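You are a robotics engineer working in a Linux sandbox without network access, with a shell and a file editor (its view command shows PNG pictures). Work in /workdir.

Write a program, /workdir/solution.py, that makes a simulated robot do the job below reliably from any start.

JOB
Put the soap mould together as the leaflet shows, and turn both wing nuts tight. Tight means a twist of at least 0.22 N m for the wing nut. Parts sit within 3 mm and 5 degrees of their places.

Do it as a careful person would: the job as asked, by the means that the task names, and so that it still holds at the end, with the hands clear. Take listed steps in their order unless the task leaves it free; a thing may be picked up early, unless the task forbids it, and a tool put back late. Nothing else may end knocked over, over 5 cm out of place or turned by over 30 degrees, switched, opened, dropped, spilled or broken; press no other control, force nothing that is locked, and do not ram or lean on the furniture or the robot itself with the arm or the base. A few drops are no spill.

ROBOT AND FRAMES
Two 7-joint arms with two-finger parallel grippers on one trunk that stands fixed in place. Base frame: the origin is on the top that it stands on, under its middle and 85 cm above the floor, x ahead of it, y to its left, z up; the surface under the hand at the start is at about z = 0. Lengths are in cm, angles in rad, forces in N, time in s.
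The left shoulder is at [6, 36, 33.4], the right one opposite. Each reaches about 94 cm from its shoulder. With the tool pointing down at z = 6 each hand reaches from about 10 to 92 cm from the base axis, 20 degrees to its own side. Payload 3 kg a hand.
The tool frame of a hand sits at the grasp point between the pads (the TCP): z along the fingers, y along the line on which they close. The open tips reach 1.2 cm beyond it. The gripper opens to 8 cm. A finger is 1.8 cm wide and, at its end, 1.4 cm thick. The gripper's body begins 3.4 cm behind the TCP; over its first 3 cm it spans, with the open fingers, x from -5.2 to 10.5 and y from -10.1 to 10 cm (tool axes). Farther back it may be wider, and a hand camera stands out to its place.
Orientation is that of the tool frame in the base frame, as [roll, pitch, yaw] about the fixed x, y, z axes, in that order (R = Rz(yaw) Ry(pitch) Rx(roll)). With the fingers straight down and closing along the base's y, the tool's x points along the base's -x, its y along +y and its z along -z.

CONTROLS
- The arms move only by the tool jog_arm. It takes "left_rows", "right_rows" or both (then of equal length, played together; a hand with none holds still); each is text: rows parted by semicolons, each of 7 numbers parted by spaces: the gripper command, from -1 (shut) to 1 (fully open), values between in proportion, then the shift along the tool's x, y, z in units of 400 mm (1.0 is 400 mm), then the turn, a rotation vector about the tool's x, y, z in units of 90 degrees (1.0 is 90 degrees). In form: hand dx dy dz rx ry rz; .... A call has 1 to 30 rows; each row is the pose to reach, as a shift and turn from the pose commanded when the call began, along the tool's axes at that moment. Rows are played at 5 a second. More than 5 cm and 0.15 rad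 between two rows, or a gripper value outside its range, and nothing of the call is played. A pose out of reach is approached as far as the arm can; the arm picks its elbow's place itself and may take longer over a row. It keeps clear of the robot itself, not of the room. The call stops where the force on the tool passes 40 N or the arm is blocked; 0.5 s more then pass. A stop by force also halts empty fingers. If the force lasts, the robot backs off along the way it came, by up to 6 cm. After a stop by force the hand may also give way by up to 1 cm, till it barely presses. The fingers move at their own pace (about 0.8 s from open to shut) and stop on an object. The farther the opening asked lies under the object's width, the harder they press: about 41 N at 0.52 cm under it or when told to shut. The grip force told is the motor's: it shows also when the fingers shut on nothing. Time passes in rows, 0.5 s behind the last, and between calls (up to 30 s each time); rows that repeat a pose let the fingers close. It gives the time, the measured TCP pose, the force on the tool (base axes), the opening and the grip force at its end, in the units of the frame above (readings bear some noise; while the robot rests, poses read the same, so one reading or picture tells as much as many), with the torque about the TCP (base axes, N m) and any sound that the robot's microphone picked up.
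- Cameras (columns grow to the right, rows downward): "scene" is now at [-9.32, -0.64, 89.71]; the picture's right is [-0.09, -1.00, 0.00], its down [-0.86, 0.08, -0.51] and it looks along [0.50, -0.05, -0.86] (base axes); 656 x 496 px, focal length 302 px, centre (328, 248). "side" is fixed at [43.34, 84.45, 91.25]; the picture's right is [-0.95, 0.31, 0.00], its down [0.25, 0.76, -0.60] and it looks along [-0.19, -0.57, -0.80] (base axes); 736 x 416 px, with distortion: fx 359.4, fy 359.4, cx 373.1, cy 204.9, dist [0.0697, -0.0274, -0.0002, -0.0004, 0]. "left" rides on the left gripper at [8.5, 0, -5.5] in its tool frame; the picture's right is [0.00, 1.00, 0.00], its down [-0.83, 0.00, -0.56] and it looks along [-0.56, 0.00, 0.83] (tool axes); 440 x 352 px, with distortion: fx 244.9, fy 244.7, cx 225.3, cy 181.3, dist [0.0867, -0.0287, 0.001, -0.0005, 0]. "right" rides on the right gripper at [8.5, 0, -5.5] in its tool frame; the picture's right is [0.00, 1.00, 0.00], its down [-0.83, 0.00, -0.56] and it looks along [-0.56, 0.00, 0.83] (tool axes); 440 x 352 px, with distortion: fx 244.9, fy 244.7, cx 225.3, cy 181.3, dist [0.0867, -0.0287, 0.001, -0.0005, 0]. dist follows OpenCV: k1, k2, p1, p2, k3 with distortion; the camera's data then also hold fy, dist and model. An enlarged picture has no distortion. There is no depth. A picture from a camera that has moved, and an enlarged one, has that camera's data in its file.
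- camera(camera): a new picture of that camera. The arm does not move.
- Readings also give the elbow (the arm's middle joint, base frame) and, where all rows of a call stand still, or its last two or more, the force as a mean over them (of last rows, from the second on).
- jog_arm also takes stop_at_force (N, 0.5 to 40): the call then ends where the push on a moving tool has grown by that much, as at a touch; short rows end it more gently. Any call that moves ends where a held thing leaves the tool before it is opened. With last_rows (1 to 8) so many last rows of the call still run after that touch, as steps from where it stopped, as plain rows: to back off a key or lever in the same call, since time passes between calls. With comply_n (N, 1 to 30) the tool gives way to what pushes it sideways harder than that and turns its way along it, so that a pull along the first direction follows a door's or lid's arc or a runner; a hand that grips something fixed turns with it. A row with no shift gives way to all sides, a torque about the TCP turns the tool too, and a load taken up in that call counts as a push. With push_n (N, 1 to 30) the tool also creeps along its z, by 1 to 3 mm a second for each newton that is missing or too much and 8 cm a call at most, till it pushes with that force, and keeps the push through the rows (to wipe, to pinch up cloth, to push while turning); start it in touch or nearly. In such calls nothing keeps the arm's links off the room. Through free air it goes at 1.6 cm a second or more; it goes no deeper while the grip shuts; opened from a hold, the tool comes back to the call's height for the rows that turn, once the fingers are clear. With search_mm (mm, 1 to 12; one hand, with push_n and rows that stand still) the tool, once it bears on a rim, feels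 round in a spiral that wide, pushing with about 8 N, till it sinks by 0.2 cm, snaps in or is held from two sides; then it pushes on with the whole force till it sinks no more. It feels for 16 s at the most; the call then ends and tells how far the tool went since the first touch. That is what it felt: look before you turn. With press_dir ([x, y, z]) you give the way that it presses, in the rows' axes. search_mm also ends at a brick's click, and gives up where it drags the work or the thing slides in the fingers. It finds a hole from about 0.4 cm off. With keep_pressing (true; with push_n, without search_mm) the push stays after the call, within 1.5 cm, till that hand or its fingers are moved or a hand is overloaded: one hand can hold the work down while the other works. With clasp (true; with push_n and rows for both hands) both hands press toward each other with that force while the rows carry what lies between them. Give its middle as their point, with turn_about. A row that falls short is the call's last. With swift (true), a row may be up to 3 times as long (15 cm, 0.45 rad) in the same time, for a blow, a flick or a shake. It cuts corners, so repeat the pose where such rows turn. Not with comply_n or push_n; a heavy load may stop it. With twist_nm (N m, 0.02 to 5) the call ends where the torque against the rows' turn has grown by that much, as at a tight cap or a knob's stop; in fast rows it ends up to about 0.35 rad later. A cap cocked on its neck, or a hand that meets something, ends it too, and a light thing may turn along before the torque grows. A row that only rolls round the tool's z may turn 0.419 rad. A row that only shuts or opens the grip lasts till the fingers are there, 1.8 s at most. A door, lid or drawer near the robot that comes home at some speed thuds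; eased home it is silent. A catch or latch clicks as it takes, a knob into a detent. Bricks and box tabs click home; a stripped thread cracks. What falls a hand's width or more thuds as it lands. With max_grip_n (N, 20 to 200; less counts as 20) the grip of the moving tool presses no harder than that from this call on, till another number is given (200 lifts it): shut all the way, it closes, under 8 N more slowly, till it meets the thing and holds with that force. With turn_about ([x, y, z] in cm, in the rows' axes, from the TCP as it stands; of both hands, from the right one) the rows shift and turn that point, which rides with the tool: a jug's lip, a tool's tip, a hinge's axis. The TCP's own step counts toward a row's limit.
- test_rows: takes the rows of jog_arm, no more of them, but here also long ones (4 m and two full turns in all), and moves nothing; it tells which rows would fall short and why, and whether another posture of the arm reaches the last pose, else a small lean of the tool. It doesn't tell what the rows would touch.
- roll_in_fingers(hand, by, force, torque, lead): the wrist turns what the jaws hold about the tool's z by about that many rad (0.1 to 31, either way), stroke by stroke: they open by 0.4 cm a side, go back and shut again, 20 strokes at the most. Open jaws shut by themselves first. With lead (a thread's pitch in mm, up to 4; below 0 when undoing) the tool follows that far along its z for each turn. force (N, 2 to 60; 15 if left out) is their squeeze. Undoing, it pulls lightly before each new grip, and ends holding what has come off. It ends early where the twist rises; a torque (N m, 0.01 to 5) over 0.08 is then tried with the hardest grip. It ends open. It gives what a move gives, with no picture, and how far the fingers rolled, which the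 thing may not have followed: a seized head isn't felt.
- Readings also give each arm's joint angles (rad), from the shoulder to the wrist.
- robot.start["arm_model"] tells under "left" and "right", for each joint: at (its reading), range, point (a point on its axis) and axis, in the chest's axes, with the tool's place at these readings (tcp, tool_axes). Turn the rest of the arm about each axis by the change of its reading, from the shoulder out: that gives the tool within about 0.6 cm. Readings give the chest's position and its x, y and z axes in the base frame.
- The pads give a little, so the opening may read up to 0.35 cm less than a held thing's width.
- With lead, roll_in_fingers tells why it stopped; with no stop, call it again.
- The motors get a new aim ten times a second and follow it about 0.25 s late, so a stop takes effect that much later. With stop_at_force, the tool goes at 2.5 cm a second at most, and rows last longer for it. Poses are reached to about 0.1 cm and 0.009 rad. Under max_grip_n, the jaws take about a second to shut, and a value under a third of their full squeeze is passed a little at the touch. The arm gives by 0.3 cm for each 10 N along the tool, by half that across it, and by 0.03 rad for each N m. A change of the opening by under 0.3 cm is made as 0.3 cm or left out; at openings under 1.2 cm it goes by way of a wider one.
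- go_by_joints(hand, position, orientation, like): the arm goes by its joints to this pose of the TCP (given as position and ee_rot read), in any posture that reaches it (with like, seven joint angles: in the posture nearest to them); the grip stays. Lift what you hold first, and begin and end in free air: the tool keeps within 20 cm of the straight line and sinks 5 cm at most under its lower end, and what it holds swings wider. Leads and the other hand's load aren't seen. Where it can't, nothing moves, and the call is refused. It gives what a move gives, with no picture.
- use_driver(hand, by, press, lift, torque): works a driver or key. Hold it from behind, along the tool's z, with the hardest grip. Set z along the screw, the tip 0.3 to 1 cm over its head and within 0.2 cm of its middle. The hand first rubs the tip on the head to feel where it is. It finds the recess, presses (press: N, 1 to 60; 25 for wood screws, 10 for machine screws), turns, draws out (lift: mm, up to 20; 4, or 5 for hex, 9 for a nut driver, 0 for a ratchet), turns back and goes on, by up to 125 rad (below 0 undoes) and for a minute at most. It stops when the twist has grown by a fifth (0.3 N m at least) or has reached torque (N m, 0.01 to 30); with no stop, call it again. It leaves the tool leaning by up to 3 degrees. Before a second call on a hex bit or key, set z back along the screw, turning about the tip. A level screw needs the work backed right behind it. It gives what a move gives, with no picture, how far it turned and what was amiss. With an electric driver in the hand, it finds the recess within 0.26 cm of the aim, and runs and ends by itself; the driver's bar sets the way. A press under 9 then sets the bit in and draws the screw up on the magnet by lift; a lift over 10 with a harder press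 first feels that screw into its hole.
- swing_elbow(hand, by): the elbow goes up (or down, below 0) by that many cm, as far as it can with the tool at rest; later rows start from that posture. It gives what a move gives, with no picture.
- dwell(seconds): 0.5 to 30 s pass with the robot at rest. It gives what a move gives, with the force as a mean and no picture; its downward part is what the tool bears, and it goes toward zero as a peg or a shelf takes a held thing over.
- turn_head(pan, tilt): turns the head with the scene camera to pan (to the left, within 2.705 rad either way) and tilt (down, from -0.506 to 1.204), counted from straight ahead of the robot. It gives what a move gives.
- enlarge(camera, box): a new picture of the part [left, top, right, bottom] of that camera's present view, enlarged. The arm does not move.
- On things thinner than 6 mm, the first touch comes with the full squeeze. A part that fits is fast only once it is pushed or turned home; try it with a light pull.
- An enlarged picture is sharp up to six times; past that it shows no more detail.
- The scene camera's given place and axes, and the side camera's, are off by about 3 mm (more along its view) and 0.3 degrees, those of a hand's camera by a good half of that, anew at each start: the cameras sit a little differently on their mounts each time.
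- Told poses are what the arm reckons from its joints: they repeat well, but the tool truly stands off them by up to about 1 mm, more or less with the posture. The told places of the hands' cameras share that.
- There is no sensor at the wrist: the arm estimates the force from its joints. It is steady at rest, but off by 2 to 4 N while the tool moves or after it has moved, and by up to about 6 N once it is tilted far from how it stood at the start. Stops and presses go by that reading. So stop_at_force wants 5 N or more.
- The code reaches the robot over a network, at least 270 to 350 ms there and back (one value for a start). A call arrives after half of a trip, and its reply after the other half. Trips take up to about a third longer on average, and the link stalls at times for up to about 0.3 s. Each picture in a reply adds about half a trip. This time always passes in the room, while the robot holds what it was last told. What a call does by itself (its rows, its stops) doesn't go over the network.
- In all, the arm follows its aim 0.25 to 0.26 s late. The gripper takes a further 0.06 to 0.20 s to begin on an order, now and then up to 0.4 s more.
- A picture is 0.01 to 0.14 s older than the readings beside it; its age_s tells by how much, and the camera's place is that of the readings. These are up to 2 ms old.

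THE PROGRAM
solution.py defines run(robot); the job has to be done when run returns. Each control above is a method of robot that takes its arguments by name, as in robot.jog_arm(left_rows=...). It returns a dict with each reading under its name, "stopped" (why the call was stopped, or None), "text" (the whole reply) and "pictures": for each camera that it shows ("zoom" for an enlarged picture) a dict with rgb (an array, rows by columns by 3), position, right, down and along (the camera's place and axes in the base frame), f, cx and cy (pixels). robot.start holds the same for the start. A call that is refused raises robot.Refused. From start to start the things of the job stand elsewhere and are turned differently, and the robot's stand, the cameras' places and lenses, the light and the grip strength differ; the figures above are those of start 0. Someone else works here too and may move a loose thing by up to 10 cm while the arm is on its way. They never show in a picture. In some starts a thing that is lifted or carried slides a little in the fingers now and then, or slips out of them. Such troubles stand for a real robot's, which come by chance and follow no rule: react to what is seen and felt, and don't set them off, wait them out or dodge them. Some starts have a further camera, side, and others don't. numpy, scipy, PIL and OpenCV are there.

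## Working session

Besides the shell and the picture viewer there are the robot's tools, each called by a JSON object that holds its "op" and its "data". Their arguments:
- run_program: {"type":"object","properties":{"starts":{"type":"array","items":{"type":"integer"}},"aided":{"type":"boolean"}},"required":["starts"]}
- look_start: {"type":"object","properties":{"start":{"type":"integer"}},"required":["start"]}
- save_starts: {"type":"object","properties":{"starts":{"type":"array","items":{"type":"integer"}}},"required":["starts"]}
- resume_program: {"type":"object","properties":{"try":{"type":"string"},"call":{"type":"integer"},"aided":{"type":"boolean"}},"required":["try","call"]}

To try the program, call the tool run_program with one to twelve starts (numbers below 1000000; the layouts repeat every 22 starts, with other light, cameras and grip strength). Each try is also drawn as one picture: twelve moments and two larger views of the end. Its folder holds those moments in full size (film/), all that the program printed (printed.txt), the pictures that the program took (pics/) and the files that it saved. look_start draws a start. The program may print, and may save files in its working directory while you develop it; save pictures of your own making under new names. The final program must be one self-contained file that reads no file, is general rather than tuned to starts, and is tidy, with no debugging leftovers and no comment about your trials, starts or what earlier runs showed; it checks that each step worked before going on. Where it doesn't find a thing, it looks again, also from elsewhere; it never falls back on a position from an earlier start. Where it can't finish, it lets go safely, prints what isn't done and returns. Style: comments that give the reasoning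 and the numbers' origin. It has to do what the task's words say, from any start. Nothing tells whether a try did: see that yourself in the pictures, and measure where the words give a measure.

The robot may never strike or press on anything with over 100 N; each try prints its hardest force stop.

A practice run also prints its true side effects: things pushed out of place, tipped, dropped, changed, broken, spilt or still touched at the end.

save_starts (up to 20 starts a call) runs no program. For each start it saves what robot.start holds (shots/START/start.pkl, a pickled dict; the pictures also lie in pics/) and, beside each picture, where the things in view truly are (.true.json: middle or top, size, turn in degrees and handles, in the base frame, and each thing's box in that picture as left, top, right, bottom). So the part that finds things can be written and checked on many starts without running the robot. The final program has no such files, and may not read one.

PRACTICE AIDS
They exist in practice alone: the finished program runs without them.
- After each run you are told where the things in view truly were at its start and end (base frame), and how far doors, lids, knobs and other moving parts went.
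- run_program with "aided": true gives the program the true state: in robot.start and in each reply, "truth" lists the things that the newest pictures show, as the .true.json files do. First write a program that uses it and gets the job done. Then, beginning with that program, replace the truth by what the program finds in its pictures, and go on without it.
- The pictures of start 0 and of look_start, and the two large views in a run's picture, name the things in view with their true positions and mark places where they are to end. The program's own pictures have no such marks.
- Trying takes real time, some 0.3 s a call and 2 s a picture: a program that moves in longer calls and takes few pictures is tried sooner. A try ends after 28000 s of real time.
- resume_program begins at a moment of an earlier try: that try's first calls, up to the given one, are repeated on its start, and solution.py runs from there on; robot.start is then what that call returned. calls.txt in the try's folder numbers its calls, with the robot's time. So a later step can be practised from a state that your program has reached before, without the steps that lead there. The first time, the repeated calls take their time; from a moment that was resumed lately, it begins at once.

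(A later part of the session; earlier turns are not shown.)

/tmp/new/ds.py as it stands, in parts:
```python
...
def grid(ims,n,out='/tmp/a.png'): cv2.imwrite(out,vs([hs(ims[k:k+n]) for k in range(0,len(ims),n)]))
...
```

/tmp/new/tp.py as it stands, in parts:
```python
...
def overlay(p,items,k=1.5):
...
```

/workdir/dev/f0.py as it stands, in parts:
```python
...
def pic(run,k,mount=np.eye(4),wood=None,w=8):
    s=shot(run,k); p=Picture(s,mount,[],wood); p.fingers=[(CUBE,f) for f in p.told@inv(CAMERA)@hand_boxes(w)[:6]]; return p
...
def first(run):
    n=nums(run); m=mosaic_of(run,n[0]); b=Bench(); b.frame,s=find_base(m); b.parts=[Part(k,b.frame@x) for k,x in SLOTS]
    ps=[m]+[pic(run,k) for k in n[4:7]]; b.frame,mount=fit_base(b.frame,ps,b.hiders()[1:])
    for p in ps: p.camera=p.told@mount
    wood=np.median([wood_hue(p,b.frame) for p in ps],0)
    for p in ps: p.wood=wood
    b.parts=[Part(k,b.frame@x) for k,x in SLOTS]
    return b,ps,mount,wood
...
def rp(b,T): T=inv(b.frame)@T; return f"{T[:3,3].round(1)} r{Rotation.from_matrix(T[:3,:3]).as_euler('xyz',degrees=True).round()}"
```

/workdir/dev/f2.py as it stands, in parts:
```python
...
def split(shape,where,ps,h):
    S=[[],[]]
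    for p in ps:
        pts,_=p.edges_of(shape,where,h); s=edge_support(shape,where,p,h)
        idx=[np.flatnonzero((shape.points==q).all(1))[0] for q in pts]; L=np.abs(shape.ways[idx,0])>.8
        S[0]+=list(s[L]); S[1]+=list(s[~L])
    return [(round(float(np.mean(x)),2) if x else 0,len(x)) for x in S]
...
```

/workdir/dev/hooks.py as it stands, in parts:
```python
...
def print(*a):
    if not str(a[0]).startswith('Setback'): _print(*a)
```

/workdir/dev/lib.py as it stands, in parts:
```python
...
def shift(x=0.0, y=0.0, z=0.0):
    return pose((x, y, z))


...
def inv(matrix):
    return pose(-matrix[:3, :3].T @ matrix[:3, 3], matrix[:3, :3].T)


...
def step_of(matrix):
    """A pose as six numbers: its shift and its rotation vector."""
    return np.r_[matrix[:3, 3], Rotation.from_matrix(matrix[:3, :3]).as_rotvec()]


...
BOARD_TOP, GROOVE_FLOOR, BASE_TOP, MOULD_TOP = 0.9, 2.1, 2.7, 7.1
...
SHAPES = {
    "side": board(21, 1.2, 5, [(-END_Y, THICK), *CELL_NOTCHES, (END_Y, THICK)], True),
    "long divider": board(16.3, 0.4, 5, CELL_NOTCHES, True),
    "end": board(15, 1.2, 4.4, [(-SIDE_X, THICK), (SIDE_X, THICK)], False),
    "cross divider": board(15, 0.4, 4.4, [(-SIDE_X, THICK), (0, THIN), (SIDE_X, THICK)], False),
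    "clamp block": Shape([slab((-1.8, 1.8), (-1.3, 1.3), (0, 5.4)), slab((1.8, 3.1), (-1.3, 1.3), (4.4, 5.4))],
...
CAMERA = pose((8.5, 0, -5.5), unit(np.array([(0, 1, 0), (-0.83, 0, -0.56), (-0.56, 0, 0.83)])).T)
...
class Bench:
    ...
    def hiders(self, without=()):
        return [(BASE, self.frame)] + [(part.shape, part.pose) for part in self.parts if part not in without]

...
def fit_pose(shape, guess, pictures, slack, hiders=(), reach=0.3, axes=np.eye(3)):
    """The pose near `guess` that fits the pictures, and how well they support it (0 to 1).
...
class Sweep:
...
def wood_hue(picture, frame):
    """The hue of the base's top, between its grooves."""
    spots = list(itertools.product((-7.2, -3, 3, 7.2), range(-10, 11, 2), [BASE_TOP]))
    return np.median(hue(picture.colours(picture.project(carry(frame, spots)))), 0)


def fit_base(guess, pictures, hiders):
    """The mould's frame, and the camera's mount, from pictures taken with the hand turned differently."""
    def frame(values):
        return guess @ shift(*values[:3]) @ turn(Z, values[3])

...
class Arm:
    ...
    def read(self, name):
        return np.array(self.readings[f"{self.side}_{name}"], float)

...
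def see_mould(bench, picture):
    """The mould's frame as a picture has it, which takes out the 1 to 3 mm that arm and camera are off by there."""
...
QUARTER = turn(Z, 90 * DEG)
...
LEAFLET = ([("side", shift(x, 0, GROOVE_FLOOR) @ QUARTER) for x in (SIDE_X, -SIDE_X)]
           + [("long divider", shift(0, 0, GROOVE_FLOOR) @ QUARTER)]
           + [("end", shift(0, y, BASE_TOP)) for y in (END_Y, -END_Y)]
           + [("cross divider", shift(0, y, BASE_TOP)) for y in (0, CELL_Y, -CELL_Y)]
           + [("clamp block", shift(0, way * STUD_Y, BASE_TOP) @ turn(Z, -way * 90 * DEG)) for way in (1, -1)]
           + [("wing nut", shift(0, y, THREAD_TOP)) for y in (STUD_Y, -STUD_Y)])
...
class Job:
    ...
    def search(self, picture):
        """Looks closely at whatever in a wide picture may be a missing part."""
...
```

View /tmp/a.png

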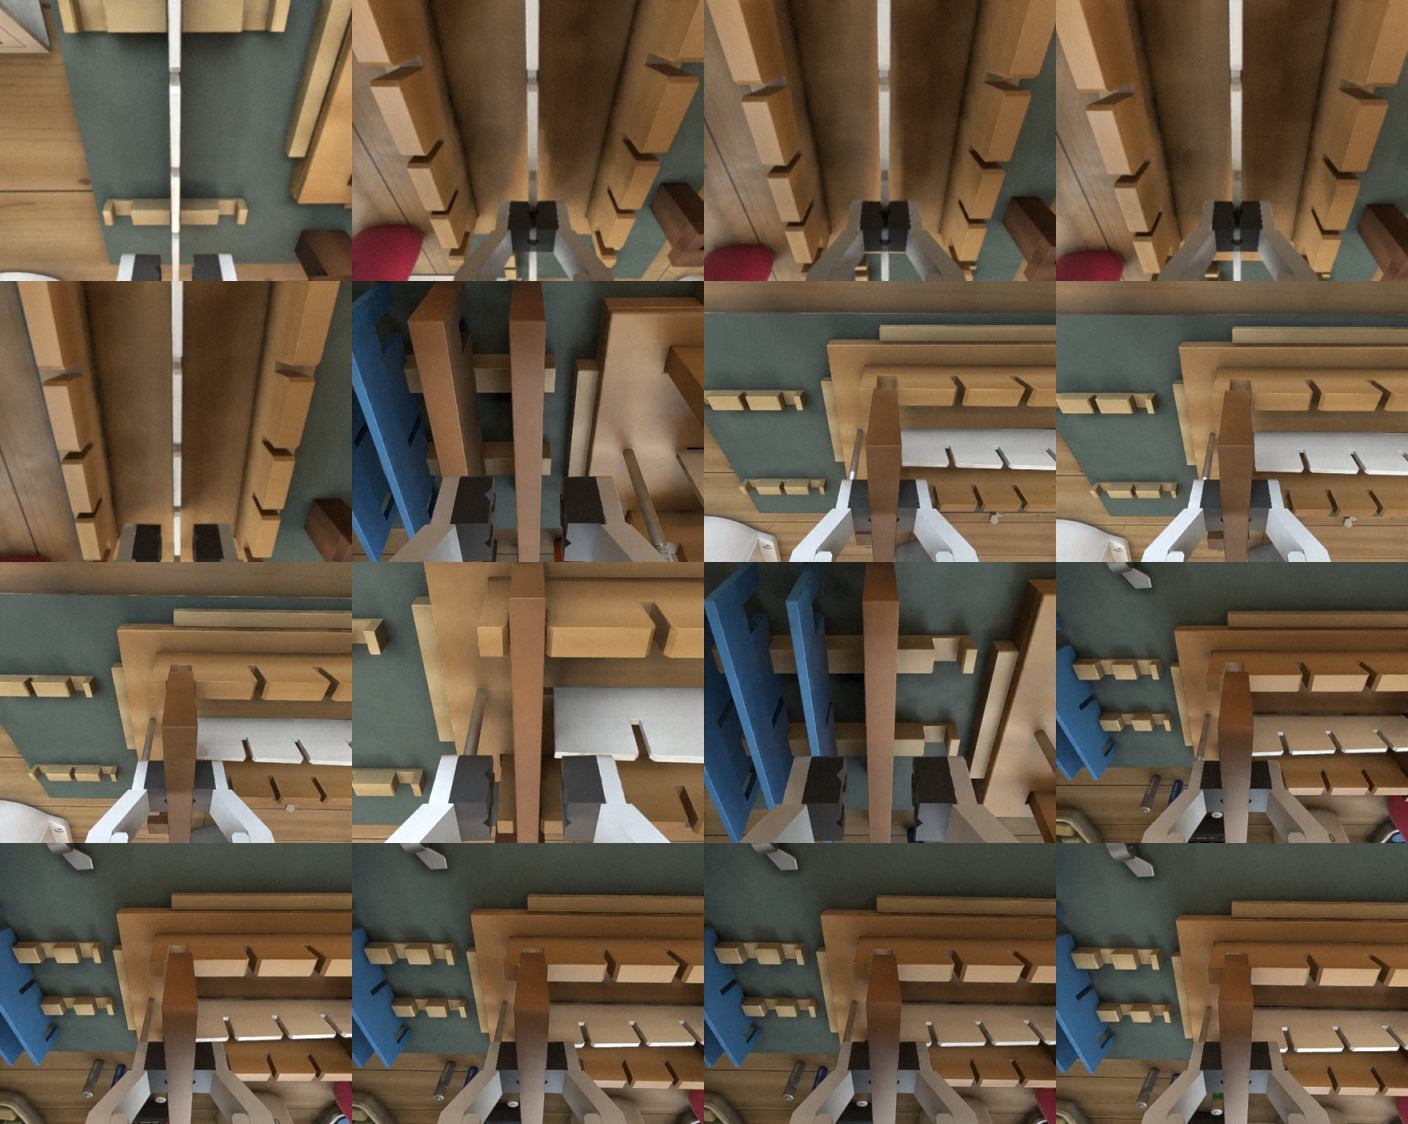

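```bash
cd /workdir && cat runs/056_start197/pics/119_zoom.json; cat > dev/g2.py <<'EOF'
from f0 import *
run='056_start197'; b,ps,ml,wl=first(run)
pr=[pic(run,k) for k in (47,50,53)]; _,mr=fit_base(b.frame,pr,b.hiders()[1:])
for p in pr: p.camera=p.told@mr
wr=np.median([wood_hue(p,b.frame) for p in pr],0)
sh=SHAPES['long divider']
for p,(k,s) in zip(b.parts[:3:2],LEAFLET[:2]): p.pose=b.frame@s; p.seat=s
ld=b.parts[1]; ims=[]
for k,w in ((108,1.25),(119,.3),(121,.3),(123,.3),(132,1.25)):
    p=pic(run,k,mr,wr,w); tool=p.told@inv(CAMERA); print(k,'tool',rp(b,tool),(inv(b.frame)@tool)[:3,3].round(2),'f',round(p.focal))
    if k==108:
        w0,s=fit_pose(sh,ld.pose,[p],(0.2,0.2,0.02,0.01,0.01,0.05),b.hiders((ld,)),.35); print('  rack',rp(b,w0),round(s,2)); continue
    fr=see_mould(b,p); print('  frame',step_of(inv(b.frame)@fr).round(3))
    res=[]
    for dy in np.arange(-1.2,1.21,.3):
      for dz in (0,.3,.6):
        z0=(inv(b.frame)@tool)[2,3]-4.65 if k!=132 else GROOVE_FLOOR
        g=fr@shift(0,dy,z0+dz)@QUARTER
        w1,s=fit_pose(sh,g,[p],(.1,.2,.2,.03,.03,.03),b.hiders((ld,)) if k==132 else [],.25); res.append((s,w1))
    res.sort(key=lambda r:-r[0])
    for s,w1 in res[:4]+res[10:11]+res[-1:]:
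        T=inv(fr)@w1; print(f'   {s:.2f}',T[:3,3].round(2),Rotation.from_matrix(T[:3,:3]).as_euler('xyz',degrees=True).round(1),'tool in part',(inv(w1)@tool)[:3,3].round(2))
    ims.append(overlay(p,[(sh,res[0][1],[])],1.6))
grid(ims,2)
EOF
dev/py dev/g2.py; grep -n "def grid" -A8 dev/ds.py
```

```text
{"position": [31.62, -8.07, 14.88], "right": [-1.0, -0.0052, -0.0024], "down": [-0.0058, 0.8264, 0.5631], "along": [-0.0009, 0.5631, -0.8264], "f": 252.4, "cx": 224.5, "cy": 180.6, "age_s": 0.117}108 tool [-5.6 21.7 10.8] r[180.   0.  -0.] [-5.57 21.74 10.84] f 319
  rack [-3.5 21.9  1.2] r[1. 0. 0.] 0.85
119 tool [-0.1  2.3  9.4] r[-180.    0.  -90.] [-0.13  2.28  9.44] f 252
  frame [-0.04  0.01  0.09 -0.   -0.    0.01]
   0.55 [ 0.12 -0.78  4.95] [-1.2 -1.7 89.7] tool in part [3.16 0.08 4.32]
   0.52 [-0.08 -0.98  4.57] [ 1.7 -1.1 90.3] tool in part [3.32 0.08 4.72]
   0.48 [0.08 0.52 4.43] [-0.6 -0.9 89.8] tool in part [1.8  0.07 4.9 ]
   0.47 [-0.03 -0.15  4.38] [ 0.8 -2.4 90.3] tool in part [2.61 0.07 4.87]
   0.43 [ 0.   -0.06  4.51] [ 0.5 -4.2 90.1] tool in part [2.66 0.08 4.67]
   0.33 [0.01 0.58 5.32] [ 0.1  0.3 89.5] tool in part [1.65 0.07 4.05]
121 tool [-0.1  1.7  9.5] r[180.  -6. -90.] [-0.08  1.71  9.53] f 252
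  frame [-0.05  0.01  0.06 -0.   -0.    0.01]
   0.64 [ 0.04 -0.8   4.38] [ 0.3 -2.  89.7] tool in part [2.68 0.06 5.  ]
   0.63 [ 0.05 -0.58  4.55] [ 0.3 -1.5 89.7] tool in part [2.41 0.07 4.86]
   0.60 [0.03 0.84 4.61] [ 0.6 -2.1 89.7] tool in part [1.04 0.07 4.82]
   0.59 [ 0.03 -0.44  4.56] [ 0.5 -1.2 89.7] tool in part [2.24 0.07 4.86]
   0.55 [0.01 0.19 4.62] [ 0.9 -1.2 89.7] tool in part [1.6  0.07 4.82]
   0.32 [0.02 1.18 5.37] [-0.7 -0.5 91.1] tool in part [ 0.56 -0.05  4.09]
123 tool [-0.2  1.5  9. ] r[-180.   -6.  -90.] [-0.15  1.52  8.96] f 252
  frame [-0.03  0.05  0.07 -0.   -0.    0.01]
   0.70 [ 0.   -0.84  3.97] [-0.3 -1.2 89.5] tool in part [2.4  0.08 4.87]
   0.67 [ 0.01 -0.81  4.07] [-0.3 -2.2 89.5] tool in part [2.46 0.08 4.73]
   0.65 [-0.01  0.51  4.11] [ 0.1 -2.1 89.5] tool in part [1.12 0.08 4.74]
   0.64 [-0.02  1.62  4.12] [ 0.2 -2.4 89.5] tool in part [0.04 0.07 4.78]
   0.59 [0.01 0.21 4.39] [-0.2 -1.8 89.3] tool in part [1.38 0.09 4.47]
   0.45 [-0.04  0.69  4.67] [ 0.7 -2.1 89.3] tool in part [0.93 0.09 4.2 ]
132 tool [ 0.   1.8 12.4] r[180.  -7. -90.] [ 0.03  1.76 12.38] f 306
  frame [-0.01 -0.    0.06 -0.   -0.    0.01]
   0.85 [ 0.08 -0.61  2.34] [-0.2  2.  90. ] tool in part [ 2.   -0.05 10.06]
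   0.85 [ 0.08 -0.5   2.21] [-0.2  1.3 90. ] tool in part [ 2.01 -0.05 10.16]
   0.82 [ 0.08 -0.63  2.74] [-0.1 -0.2 90. ] tool in part [ 2.41 -0.04  9.57]
   0.81 [ 0.07 -0.4   2.53] [-0.1 -0.2 90. ] tool in part [ 2.18 -0.04  9.78]
   0.79 [ 0.08 -0.11  2.76] [-0.1  0.4 90. ] tool in part [ 1.8  -0.04  9.57]
   0.74 [ 0.08 -1.35  2.22] [-0.2 -0.3 90. ] tool in part [ 3.15 -0.05 10.09]
17:def grid(ims,n,out='/tmp/a.png'): cv2.imwrite(out,vs([hs(ims[k:k+n]) for k in range(0,len(ims),n)]))
18-def draw(p,items,hiders=(),k=2,crop=None):
19-    im=cv2.resize(bgr(p),None,fx=k,fy=k,interpolation=cv2.INTER_CUBIC)
20-    for shape,where in items:
21-        h=[x for x in hiders if x[1] is not where]
22-        pts,ac=p.edges_of(shape,where,h); s=edge_support(shape,where,p,h)
23-        for (u,v),g in zip((p.project(carry(where,pts))+.5)*k-.5,s):
24-            cv2.circle(im,(int(round(u*16)),int(round(v*16))),14,(0,255,0) if g>.2 else (0,0,255),-1,cv2.LINE_AA,4)
25-    return im
```

```bash
cd /workdir && cat > /tmp/s.py <<'EOF'
import glob,re
n=0
for f in sorted(glob.glob('/workdir/runs/*/log.txt')):
    if int(f.split('/')[-2][:3])<33: continue
    L=open(f).read().split('\n'); cur=''
    for i,l in enumerate(L):
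        if re.search(r' take |put_back',l): cur=' '.join(l.split()[2:6])[:26]
        if 'put_in' in l: n+=1
        if 'search_mm' in l:
            prev=[x for x in L[max(0,i-3):i] if 'lower ->' in x]; nxt=[x for x in L[i+1:i+4] if 'work_in' in x]
            t0=float(L[i-1].split()[1]); t=float(l.split()[1])
            print(f.split('/')[-2],l.split()[0],cur,'| lower',prev[0].split()[4] if prev else '-',f'{t-t0:.0f}s','->',nxt[0].split()[4] if nxt else '..',re.sub(r'.*\} +','',l)[:130])
print(n)
EOF
python /tmp/s.py | cut -c1-215 | tail -70
```

```text
037_start94 60 take right side c0.5 | lower 0.58 3s -> .. stopped in row 2 (right hand): it sank and bears again, or is held from two sides; the com ['stopped in row 2 (right hand): it san
037_start94 149 take left end c2.9 | lower 1.81 7s -> .. stopped in row 2 (left hand): it sank and bears again, or is held from two sides; the comm ['stopped in row 2 (left hand): it sank
037_start94 508 take left wing nut | lower 0.85 4s -> .. stopped in row 2 (left hand): it sank and bears again, or is held from two sides; the comm ['stopped in row 2 (left hand): it sank
037_start95 64 take right side c0.6 | lower 0.54 18s -> .. 
037_start95 108 take right long divider | lower 0.55 18s -> .. 
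037_start95 146 take left long divider | lower 0.27 18s -> .. 
037_start95 286 put_back | lower 1.87 18s -> .. 
037_start95 287 put_back | lower 1.87 17s -> .. 
037_start95 376 take left wing nut | lower 0.81 6s -> .. stopped in row 2 (left hand): it sank and bears again, or is held from two sides; the comm ['stopped in row 2 (left hand): it sank
037_start95 554 take left wing nut | lower 0.89 4s -> .. stopped in row 2 (left hand): it sank and bears again, or is held from two sides; the comm ['stopped in row 2 (left hand): it sank
037_start97 122 take right long divider | lower 0.60 15s -> .. stopped in row 2 (right hand): it sank and bears again, or is held from two sides; the com ['stopped in row 2 (right hand): it san
037_start97 350 take left wing nut | lower 0.79 6s -> .. stopped in row 2 (left hand): it sank and bears again, or is held from two sides; the comm ['stopped in row 2 (left hand): it sank
040_start108 156 take left end c2.9 | lower 1.92 4s -> .. stopped in row 2 (left hand): it sank and bears again, or is held from two sides; the comm ['stopped in row 2 (left hand): it sank
040_start108 433 take left wing nut | lower 0.75 6s -> .. stopped in row 2 (left hand): it sank and bears again, or is held from two sides; the comm ['stopped in row 2 (left hand): it sank
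040_start111 86 take right side c1.4 | lower 0.58 9s -> .. stopped in row 2 (right hand): it sank and bears again, or is held from two sides; the com ['stopped in row 2 (right hand): it san
040_start111 133 take left end c3.4 | lower 4.33 11s -> .. stopped in row 2 (left hand): it sank and bears again, or is held from two sides; the comm ['stopped in row 2 (left hand): it sank
040_start111 156 take left end c2.6 | lower 4.20 5s -> .. stopped in row 2 (left hand): it sank and bears again, or is held from two sides; the comm ['stopped in row 2 (left hand): it sank
040_start111 157 take left end c2.6 | lower 4.20 7s -> .. stopped in row 2 (left hand): it sank and bears again, or is held from two sides; the comm ['stopped in row 2 (left hand): it sank
040_start111 158 take left end c2.6 | lower 4.20 10s -> .. stopped in row 2 (left hand): it sank and bears again, or is held from two sides; the comm ['stopped in row 2 (left hand): it sank
040_start111 180 take left cross divider | lower 2.11 14s -> .. stopped in row 2 (left hand): it sank and bears again, or is held from two sides; the comm ['stopped in row 2 (left hand): it sank
040_start111 181 take left cross divider | lower 2.11 15s -> .. stopped in row 2 (left hand): it sank and bears again, or is held from two sides; the comm ['stopped in row 2 (left hand): it sank
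040_start111 182 take left cross divider | lower 2.11 13s -> .. stopped in row 2 (left hand): it sank and bears again, or is held from two sides; the comm ['stopped in row 2 (left hand): it sank
040_start111 183 take left cross divider | lower - 5s -> .. stopped in row 2 (left hand): it sank and bears again, or is held from two sides; the comm ['stopped in row 2 (left hand): it sank
040_start111 191 take left cross divider | lower 2.36 4s -> .. stopped in row 2 (left hand): it sank and bears again, or is held from two sides; the comm ['stopped in row 2 (left hand): it sank
040_start111 192 take left cross divider | lower 2.36 9s -> .. stopped in row 2 (left hand): it sank and bears again, or is held from two sides; the comm ['stopped in row 2 (left hand): it sank
040_start115 329 take left wing nut | lower 0.90 5s -> .. stopped in row 2 (left hand): it sank and bears again, or is held from two sides; the comm ['stopped in row 2 (left hand): it sank
040_start126 81 take right side c1.8 | lower 0.67 4s -> .. stopped in row 2 (right hand): it sank and bears again, or is held from two sides; the com ['stopped in row 2 (right hand): it san
040_start126 102 take right long divider | lower 0.55 3s -> .. stopped in row 2 (right hand): it sank and bears again, or is held from two sides; the com ['stopped in row 2 (right hand): it san
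040_start126 151 take left end c2.5 | lower 1.84 8s -> .. stopped in row 2 (left hand): it sank and bears again, or is held from two sides; the comm ['stopped in row 2 (left hand): it sank
040_start133 64 take right side c0.6 | lower 0.62 8s -> .. stopped in row 2 (right hand): it sank and bears again, or is held from two sides; the com ['stopped in row 2 (right hand): it san
040_start133 176 take left cross divider | lower 2.45 9s -> .. stopped in row 2 (left hand): it sank and bears again, or is held from two sides; the comm ['stopped in row 2 (left hand): it sank
040_start133 198 take left cross divider | lower 0.49 8s -> .. stopped in row 2 (left hand): it sank and bears again, or is held from two sides; the comm ['stopped in row 2 (left hand): it sank
040_start133 206 take left cross divider | lower 2.44 5s -> .. stopped in row 2 (left hand): it sank and bears again, or is held from two sides; the comm ['stopped in row 2 (left hand): it sank
040_start133 207 take left cross divider | lower 2.44 6s -> .. stopped in row 2 (left hand): it sank and bears again, or is held from two sides; the comm ['stopped in row 2 (left hand): it sank
040_start133 483 take left wing nut | lower 0.86 3s -> .. stopped in row 2 (left hand): it sank and bears again, or is held from two sides; the comm ['stopped in row 2 (left hand): it sank
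040_start45 89 take right side c1.4 | lower 0.53 8s -> .. stopped in row 2 (right hand): it sank and bears again, or is held from two sides; the com ['stopped in row 2 (right hand): it san
040_start89 66 take right side c0.6 | lower 0.55 7s -> .. stopped in row 2 (right hand): it sank and bears again, or is held from two sides; the com ['stopped in row 2 (right hand): it san
040_start89 110 take right long divider | lower 0.55 4s -> .. stopped in row 2 (right hand): it sank and bears again, or is held from two sides; the com ['stopped in row 2 (right hand): it san
042_start136 149 take left end c2.5 | lower 1.85 3s -> .. stopped in row 2 (left hand): it sank and bears again, or is held from two sides; the comm ['stopped in row 2 (left hand): it sank
042_start136 242 take right clamp block | lower 6.84 6s -> .. stopped in row 2 (right hand): it sank and bears again, or is held from two sides; the com ['stopped in row 2 (right hand): it san
042_start137 103 take right long divider | lower 0.55 4s -> .. stopped in row 2 (right hand): it sank and bears again, or is held from two sides; the com ['stopped in row 2 (right hand): it san
042_start141 85 take right side c1.4 | lower 0.58 7s -> .. stopped in row 2 (right hand): it sank and bears again, or is held from two sides; the com ['stopped in row 2 (right hand): it san
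043_start144 113 take right long divider | lower 0.58 4s -> .. stopped in row 2 (right hand): it sank and bears again, or is held from two sides; the com ['stopped in row 2 (right hand): it san
043_start144 232 take left cross divider | lower 1.98 8s -> .. stopped in row 2 (left hand): it sank and bears again, or is held from two sides; the comm ['stopped in row 2 (left hand): it sank
043_start144 506 take left wing nut | lower 0.79 5s -> .. stopped in row 2 (left hand): it sank and bears again, or is held from two sides; the comm ['stopped in row 2 (left hand): it sank
043_start145 85 take right side c1.8 | lower 0.57 4s -> .. stopped in row 2 (right hand): it sank and bears again, or is held from two sides; the com ['stopped in row 2 (right hand): it san
043_start147 255 take right clamp block | lower 1.62 19s -> .. 
043_start149 60 take right side c0.6 | lower 0.57 7s -> .. stopped in row 2 (right hand): it sank and bears again, or is held from two sides; the com ['stopped in row 2 (right hand): it san
043_start149 104 take right long divider | lower 0.47 7s -> .. stopped in row 2 (right hand): it sank and bears again, or is held from two sides; the com ['stopped in row 2 (right hand): it san
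043_start149 152 take left end c2.1 | lower 1.89 8s -> .. stopped in row 2 (left hand): it sank and bears again, or is held from two sides; the comm ['stopped in row 2 (left hand): it sank
043_start149 500 take left wing nut | lower 0.85 7s -> .. stopped in row 2 (left hand): it sank and bears again, or is held from two sides; the comm ['stopped in row 2 (left hand): it sank
044_start146 59 take right side c0.6 | lower 0.55 7s -> .. stopped in row 2 (right hand): it sank and bears again, or is held from two sides; the com ['stopped in row 2 (right hand): it san
044_start146 103 take right long divider | lower 0.56 8s -> .. stopped in row 2 (right hand): it sank and bears again, or is held from two sides; the com ['stopped in row 2 (right hand): it san
044_start146 151 take left end c2.1 | lower 4.24 5s -> .. stopped in row 2 (left hand): it sank and bears again, or is held from two sides; the comm ['stopped in row 2 (left hand): it sank
044_start150 85 take right side c1.1 | lower 0.56 9s -> .. stopped in row 2 (right hand): it sank and bears again, or is held from two sides; the com ['stopped in row 2 (right hand): it san
044_start150 303 take left wing nut | lower 0.86 3s -> .. stopped in row 2 (left hand): it sank and bears again, or is held from two sides; the comm ['stopped in row 2 (left hand): it sank
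044_start150 398 take left wing nut | lower 0.92 4s -> .. stopped in row 2 (left hand): it sank and bears again, or is held from two sides; the comm ['stopped in row 2 (left hand): it sank
044_start151 447 take left wing nut | lower 0.92 5s -> .. stopped in row 2 (left hand): it sank and bears again, or is held from two sides; the comm ['stopped in row 2 (left hand): it sank
044_start152 65 take right side c0.7 | lower 0.57 18s -> .. 
044_start152 108 take right long divider | lower 0.56 6s -> .. stopped in row 2 (right hand): it sank and bears again, or is held from two sides; the com ['stopped in row 2 (right hand): it san
044_start153 359 take left wing nut | lower 0.77 6s -> .. stopped in row 2 (left hand): it sank and bears again, or is held from two sides; the comm ['stopped in row 2 (left hand): it sank
044_start154 101 take right long divider | lower 0.57 4s -> .. stopped in row 2 (right hand): it sank and bears again, or is held from two sides; the com ['stopped in row 2 (right hand): it san
044_start155 65 take right side c0.6 | lower 0.60 3s -> .. stopped in row 2 (right hand): it sank and bears again, or is held from two sides; the com ['stopped in row 2 (right hand): it san
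044_start155 117 take right long divider | lower 0.38 5s -> .. stopped in row 2 (right hand): it sank and bears again, or is held from two sides; the com ['stopped in row 2 (right hand): it san
044_start156 111 take right side c2.0 | lower 0.59 4s -> .. stopped in row 2 (right hand): it sank and bears again, or is held from two sides; the com ['stopped in row 2 (right hand): it san
044_start156 593 take left wing nut | lower 0.75 7s -> .. stopped in row 2 (left hand): it sank and bears again, or is held from two sides; the comm ['stopped in row 2 (left hand): it sank
048_start170 105 take left wing nut | lower 0.85 3s -> .. stopped in row 2 (left hand): it sank and bears again, or is held from two sides; the comm ['stopped in row 2 (left hand): it sank
053_start181 82 take right side c1.4 | lower 0.62 3s -> .. stopped in row 2 (right hand): it sank and bears again, or is held from two sides; the com ['stopped in row 2 (right hand): it san
053_start181 150 take left end c2.1 | lower 1.82 12s -> .. stopped in row 2 (left hand): it sank and bears again, or is held from two sides; the comm ['stopped in row 2 (left hand): it sank
816
```

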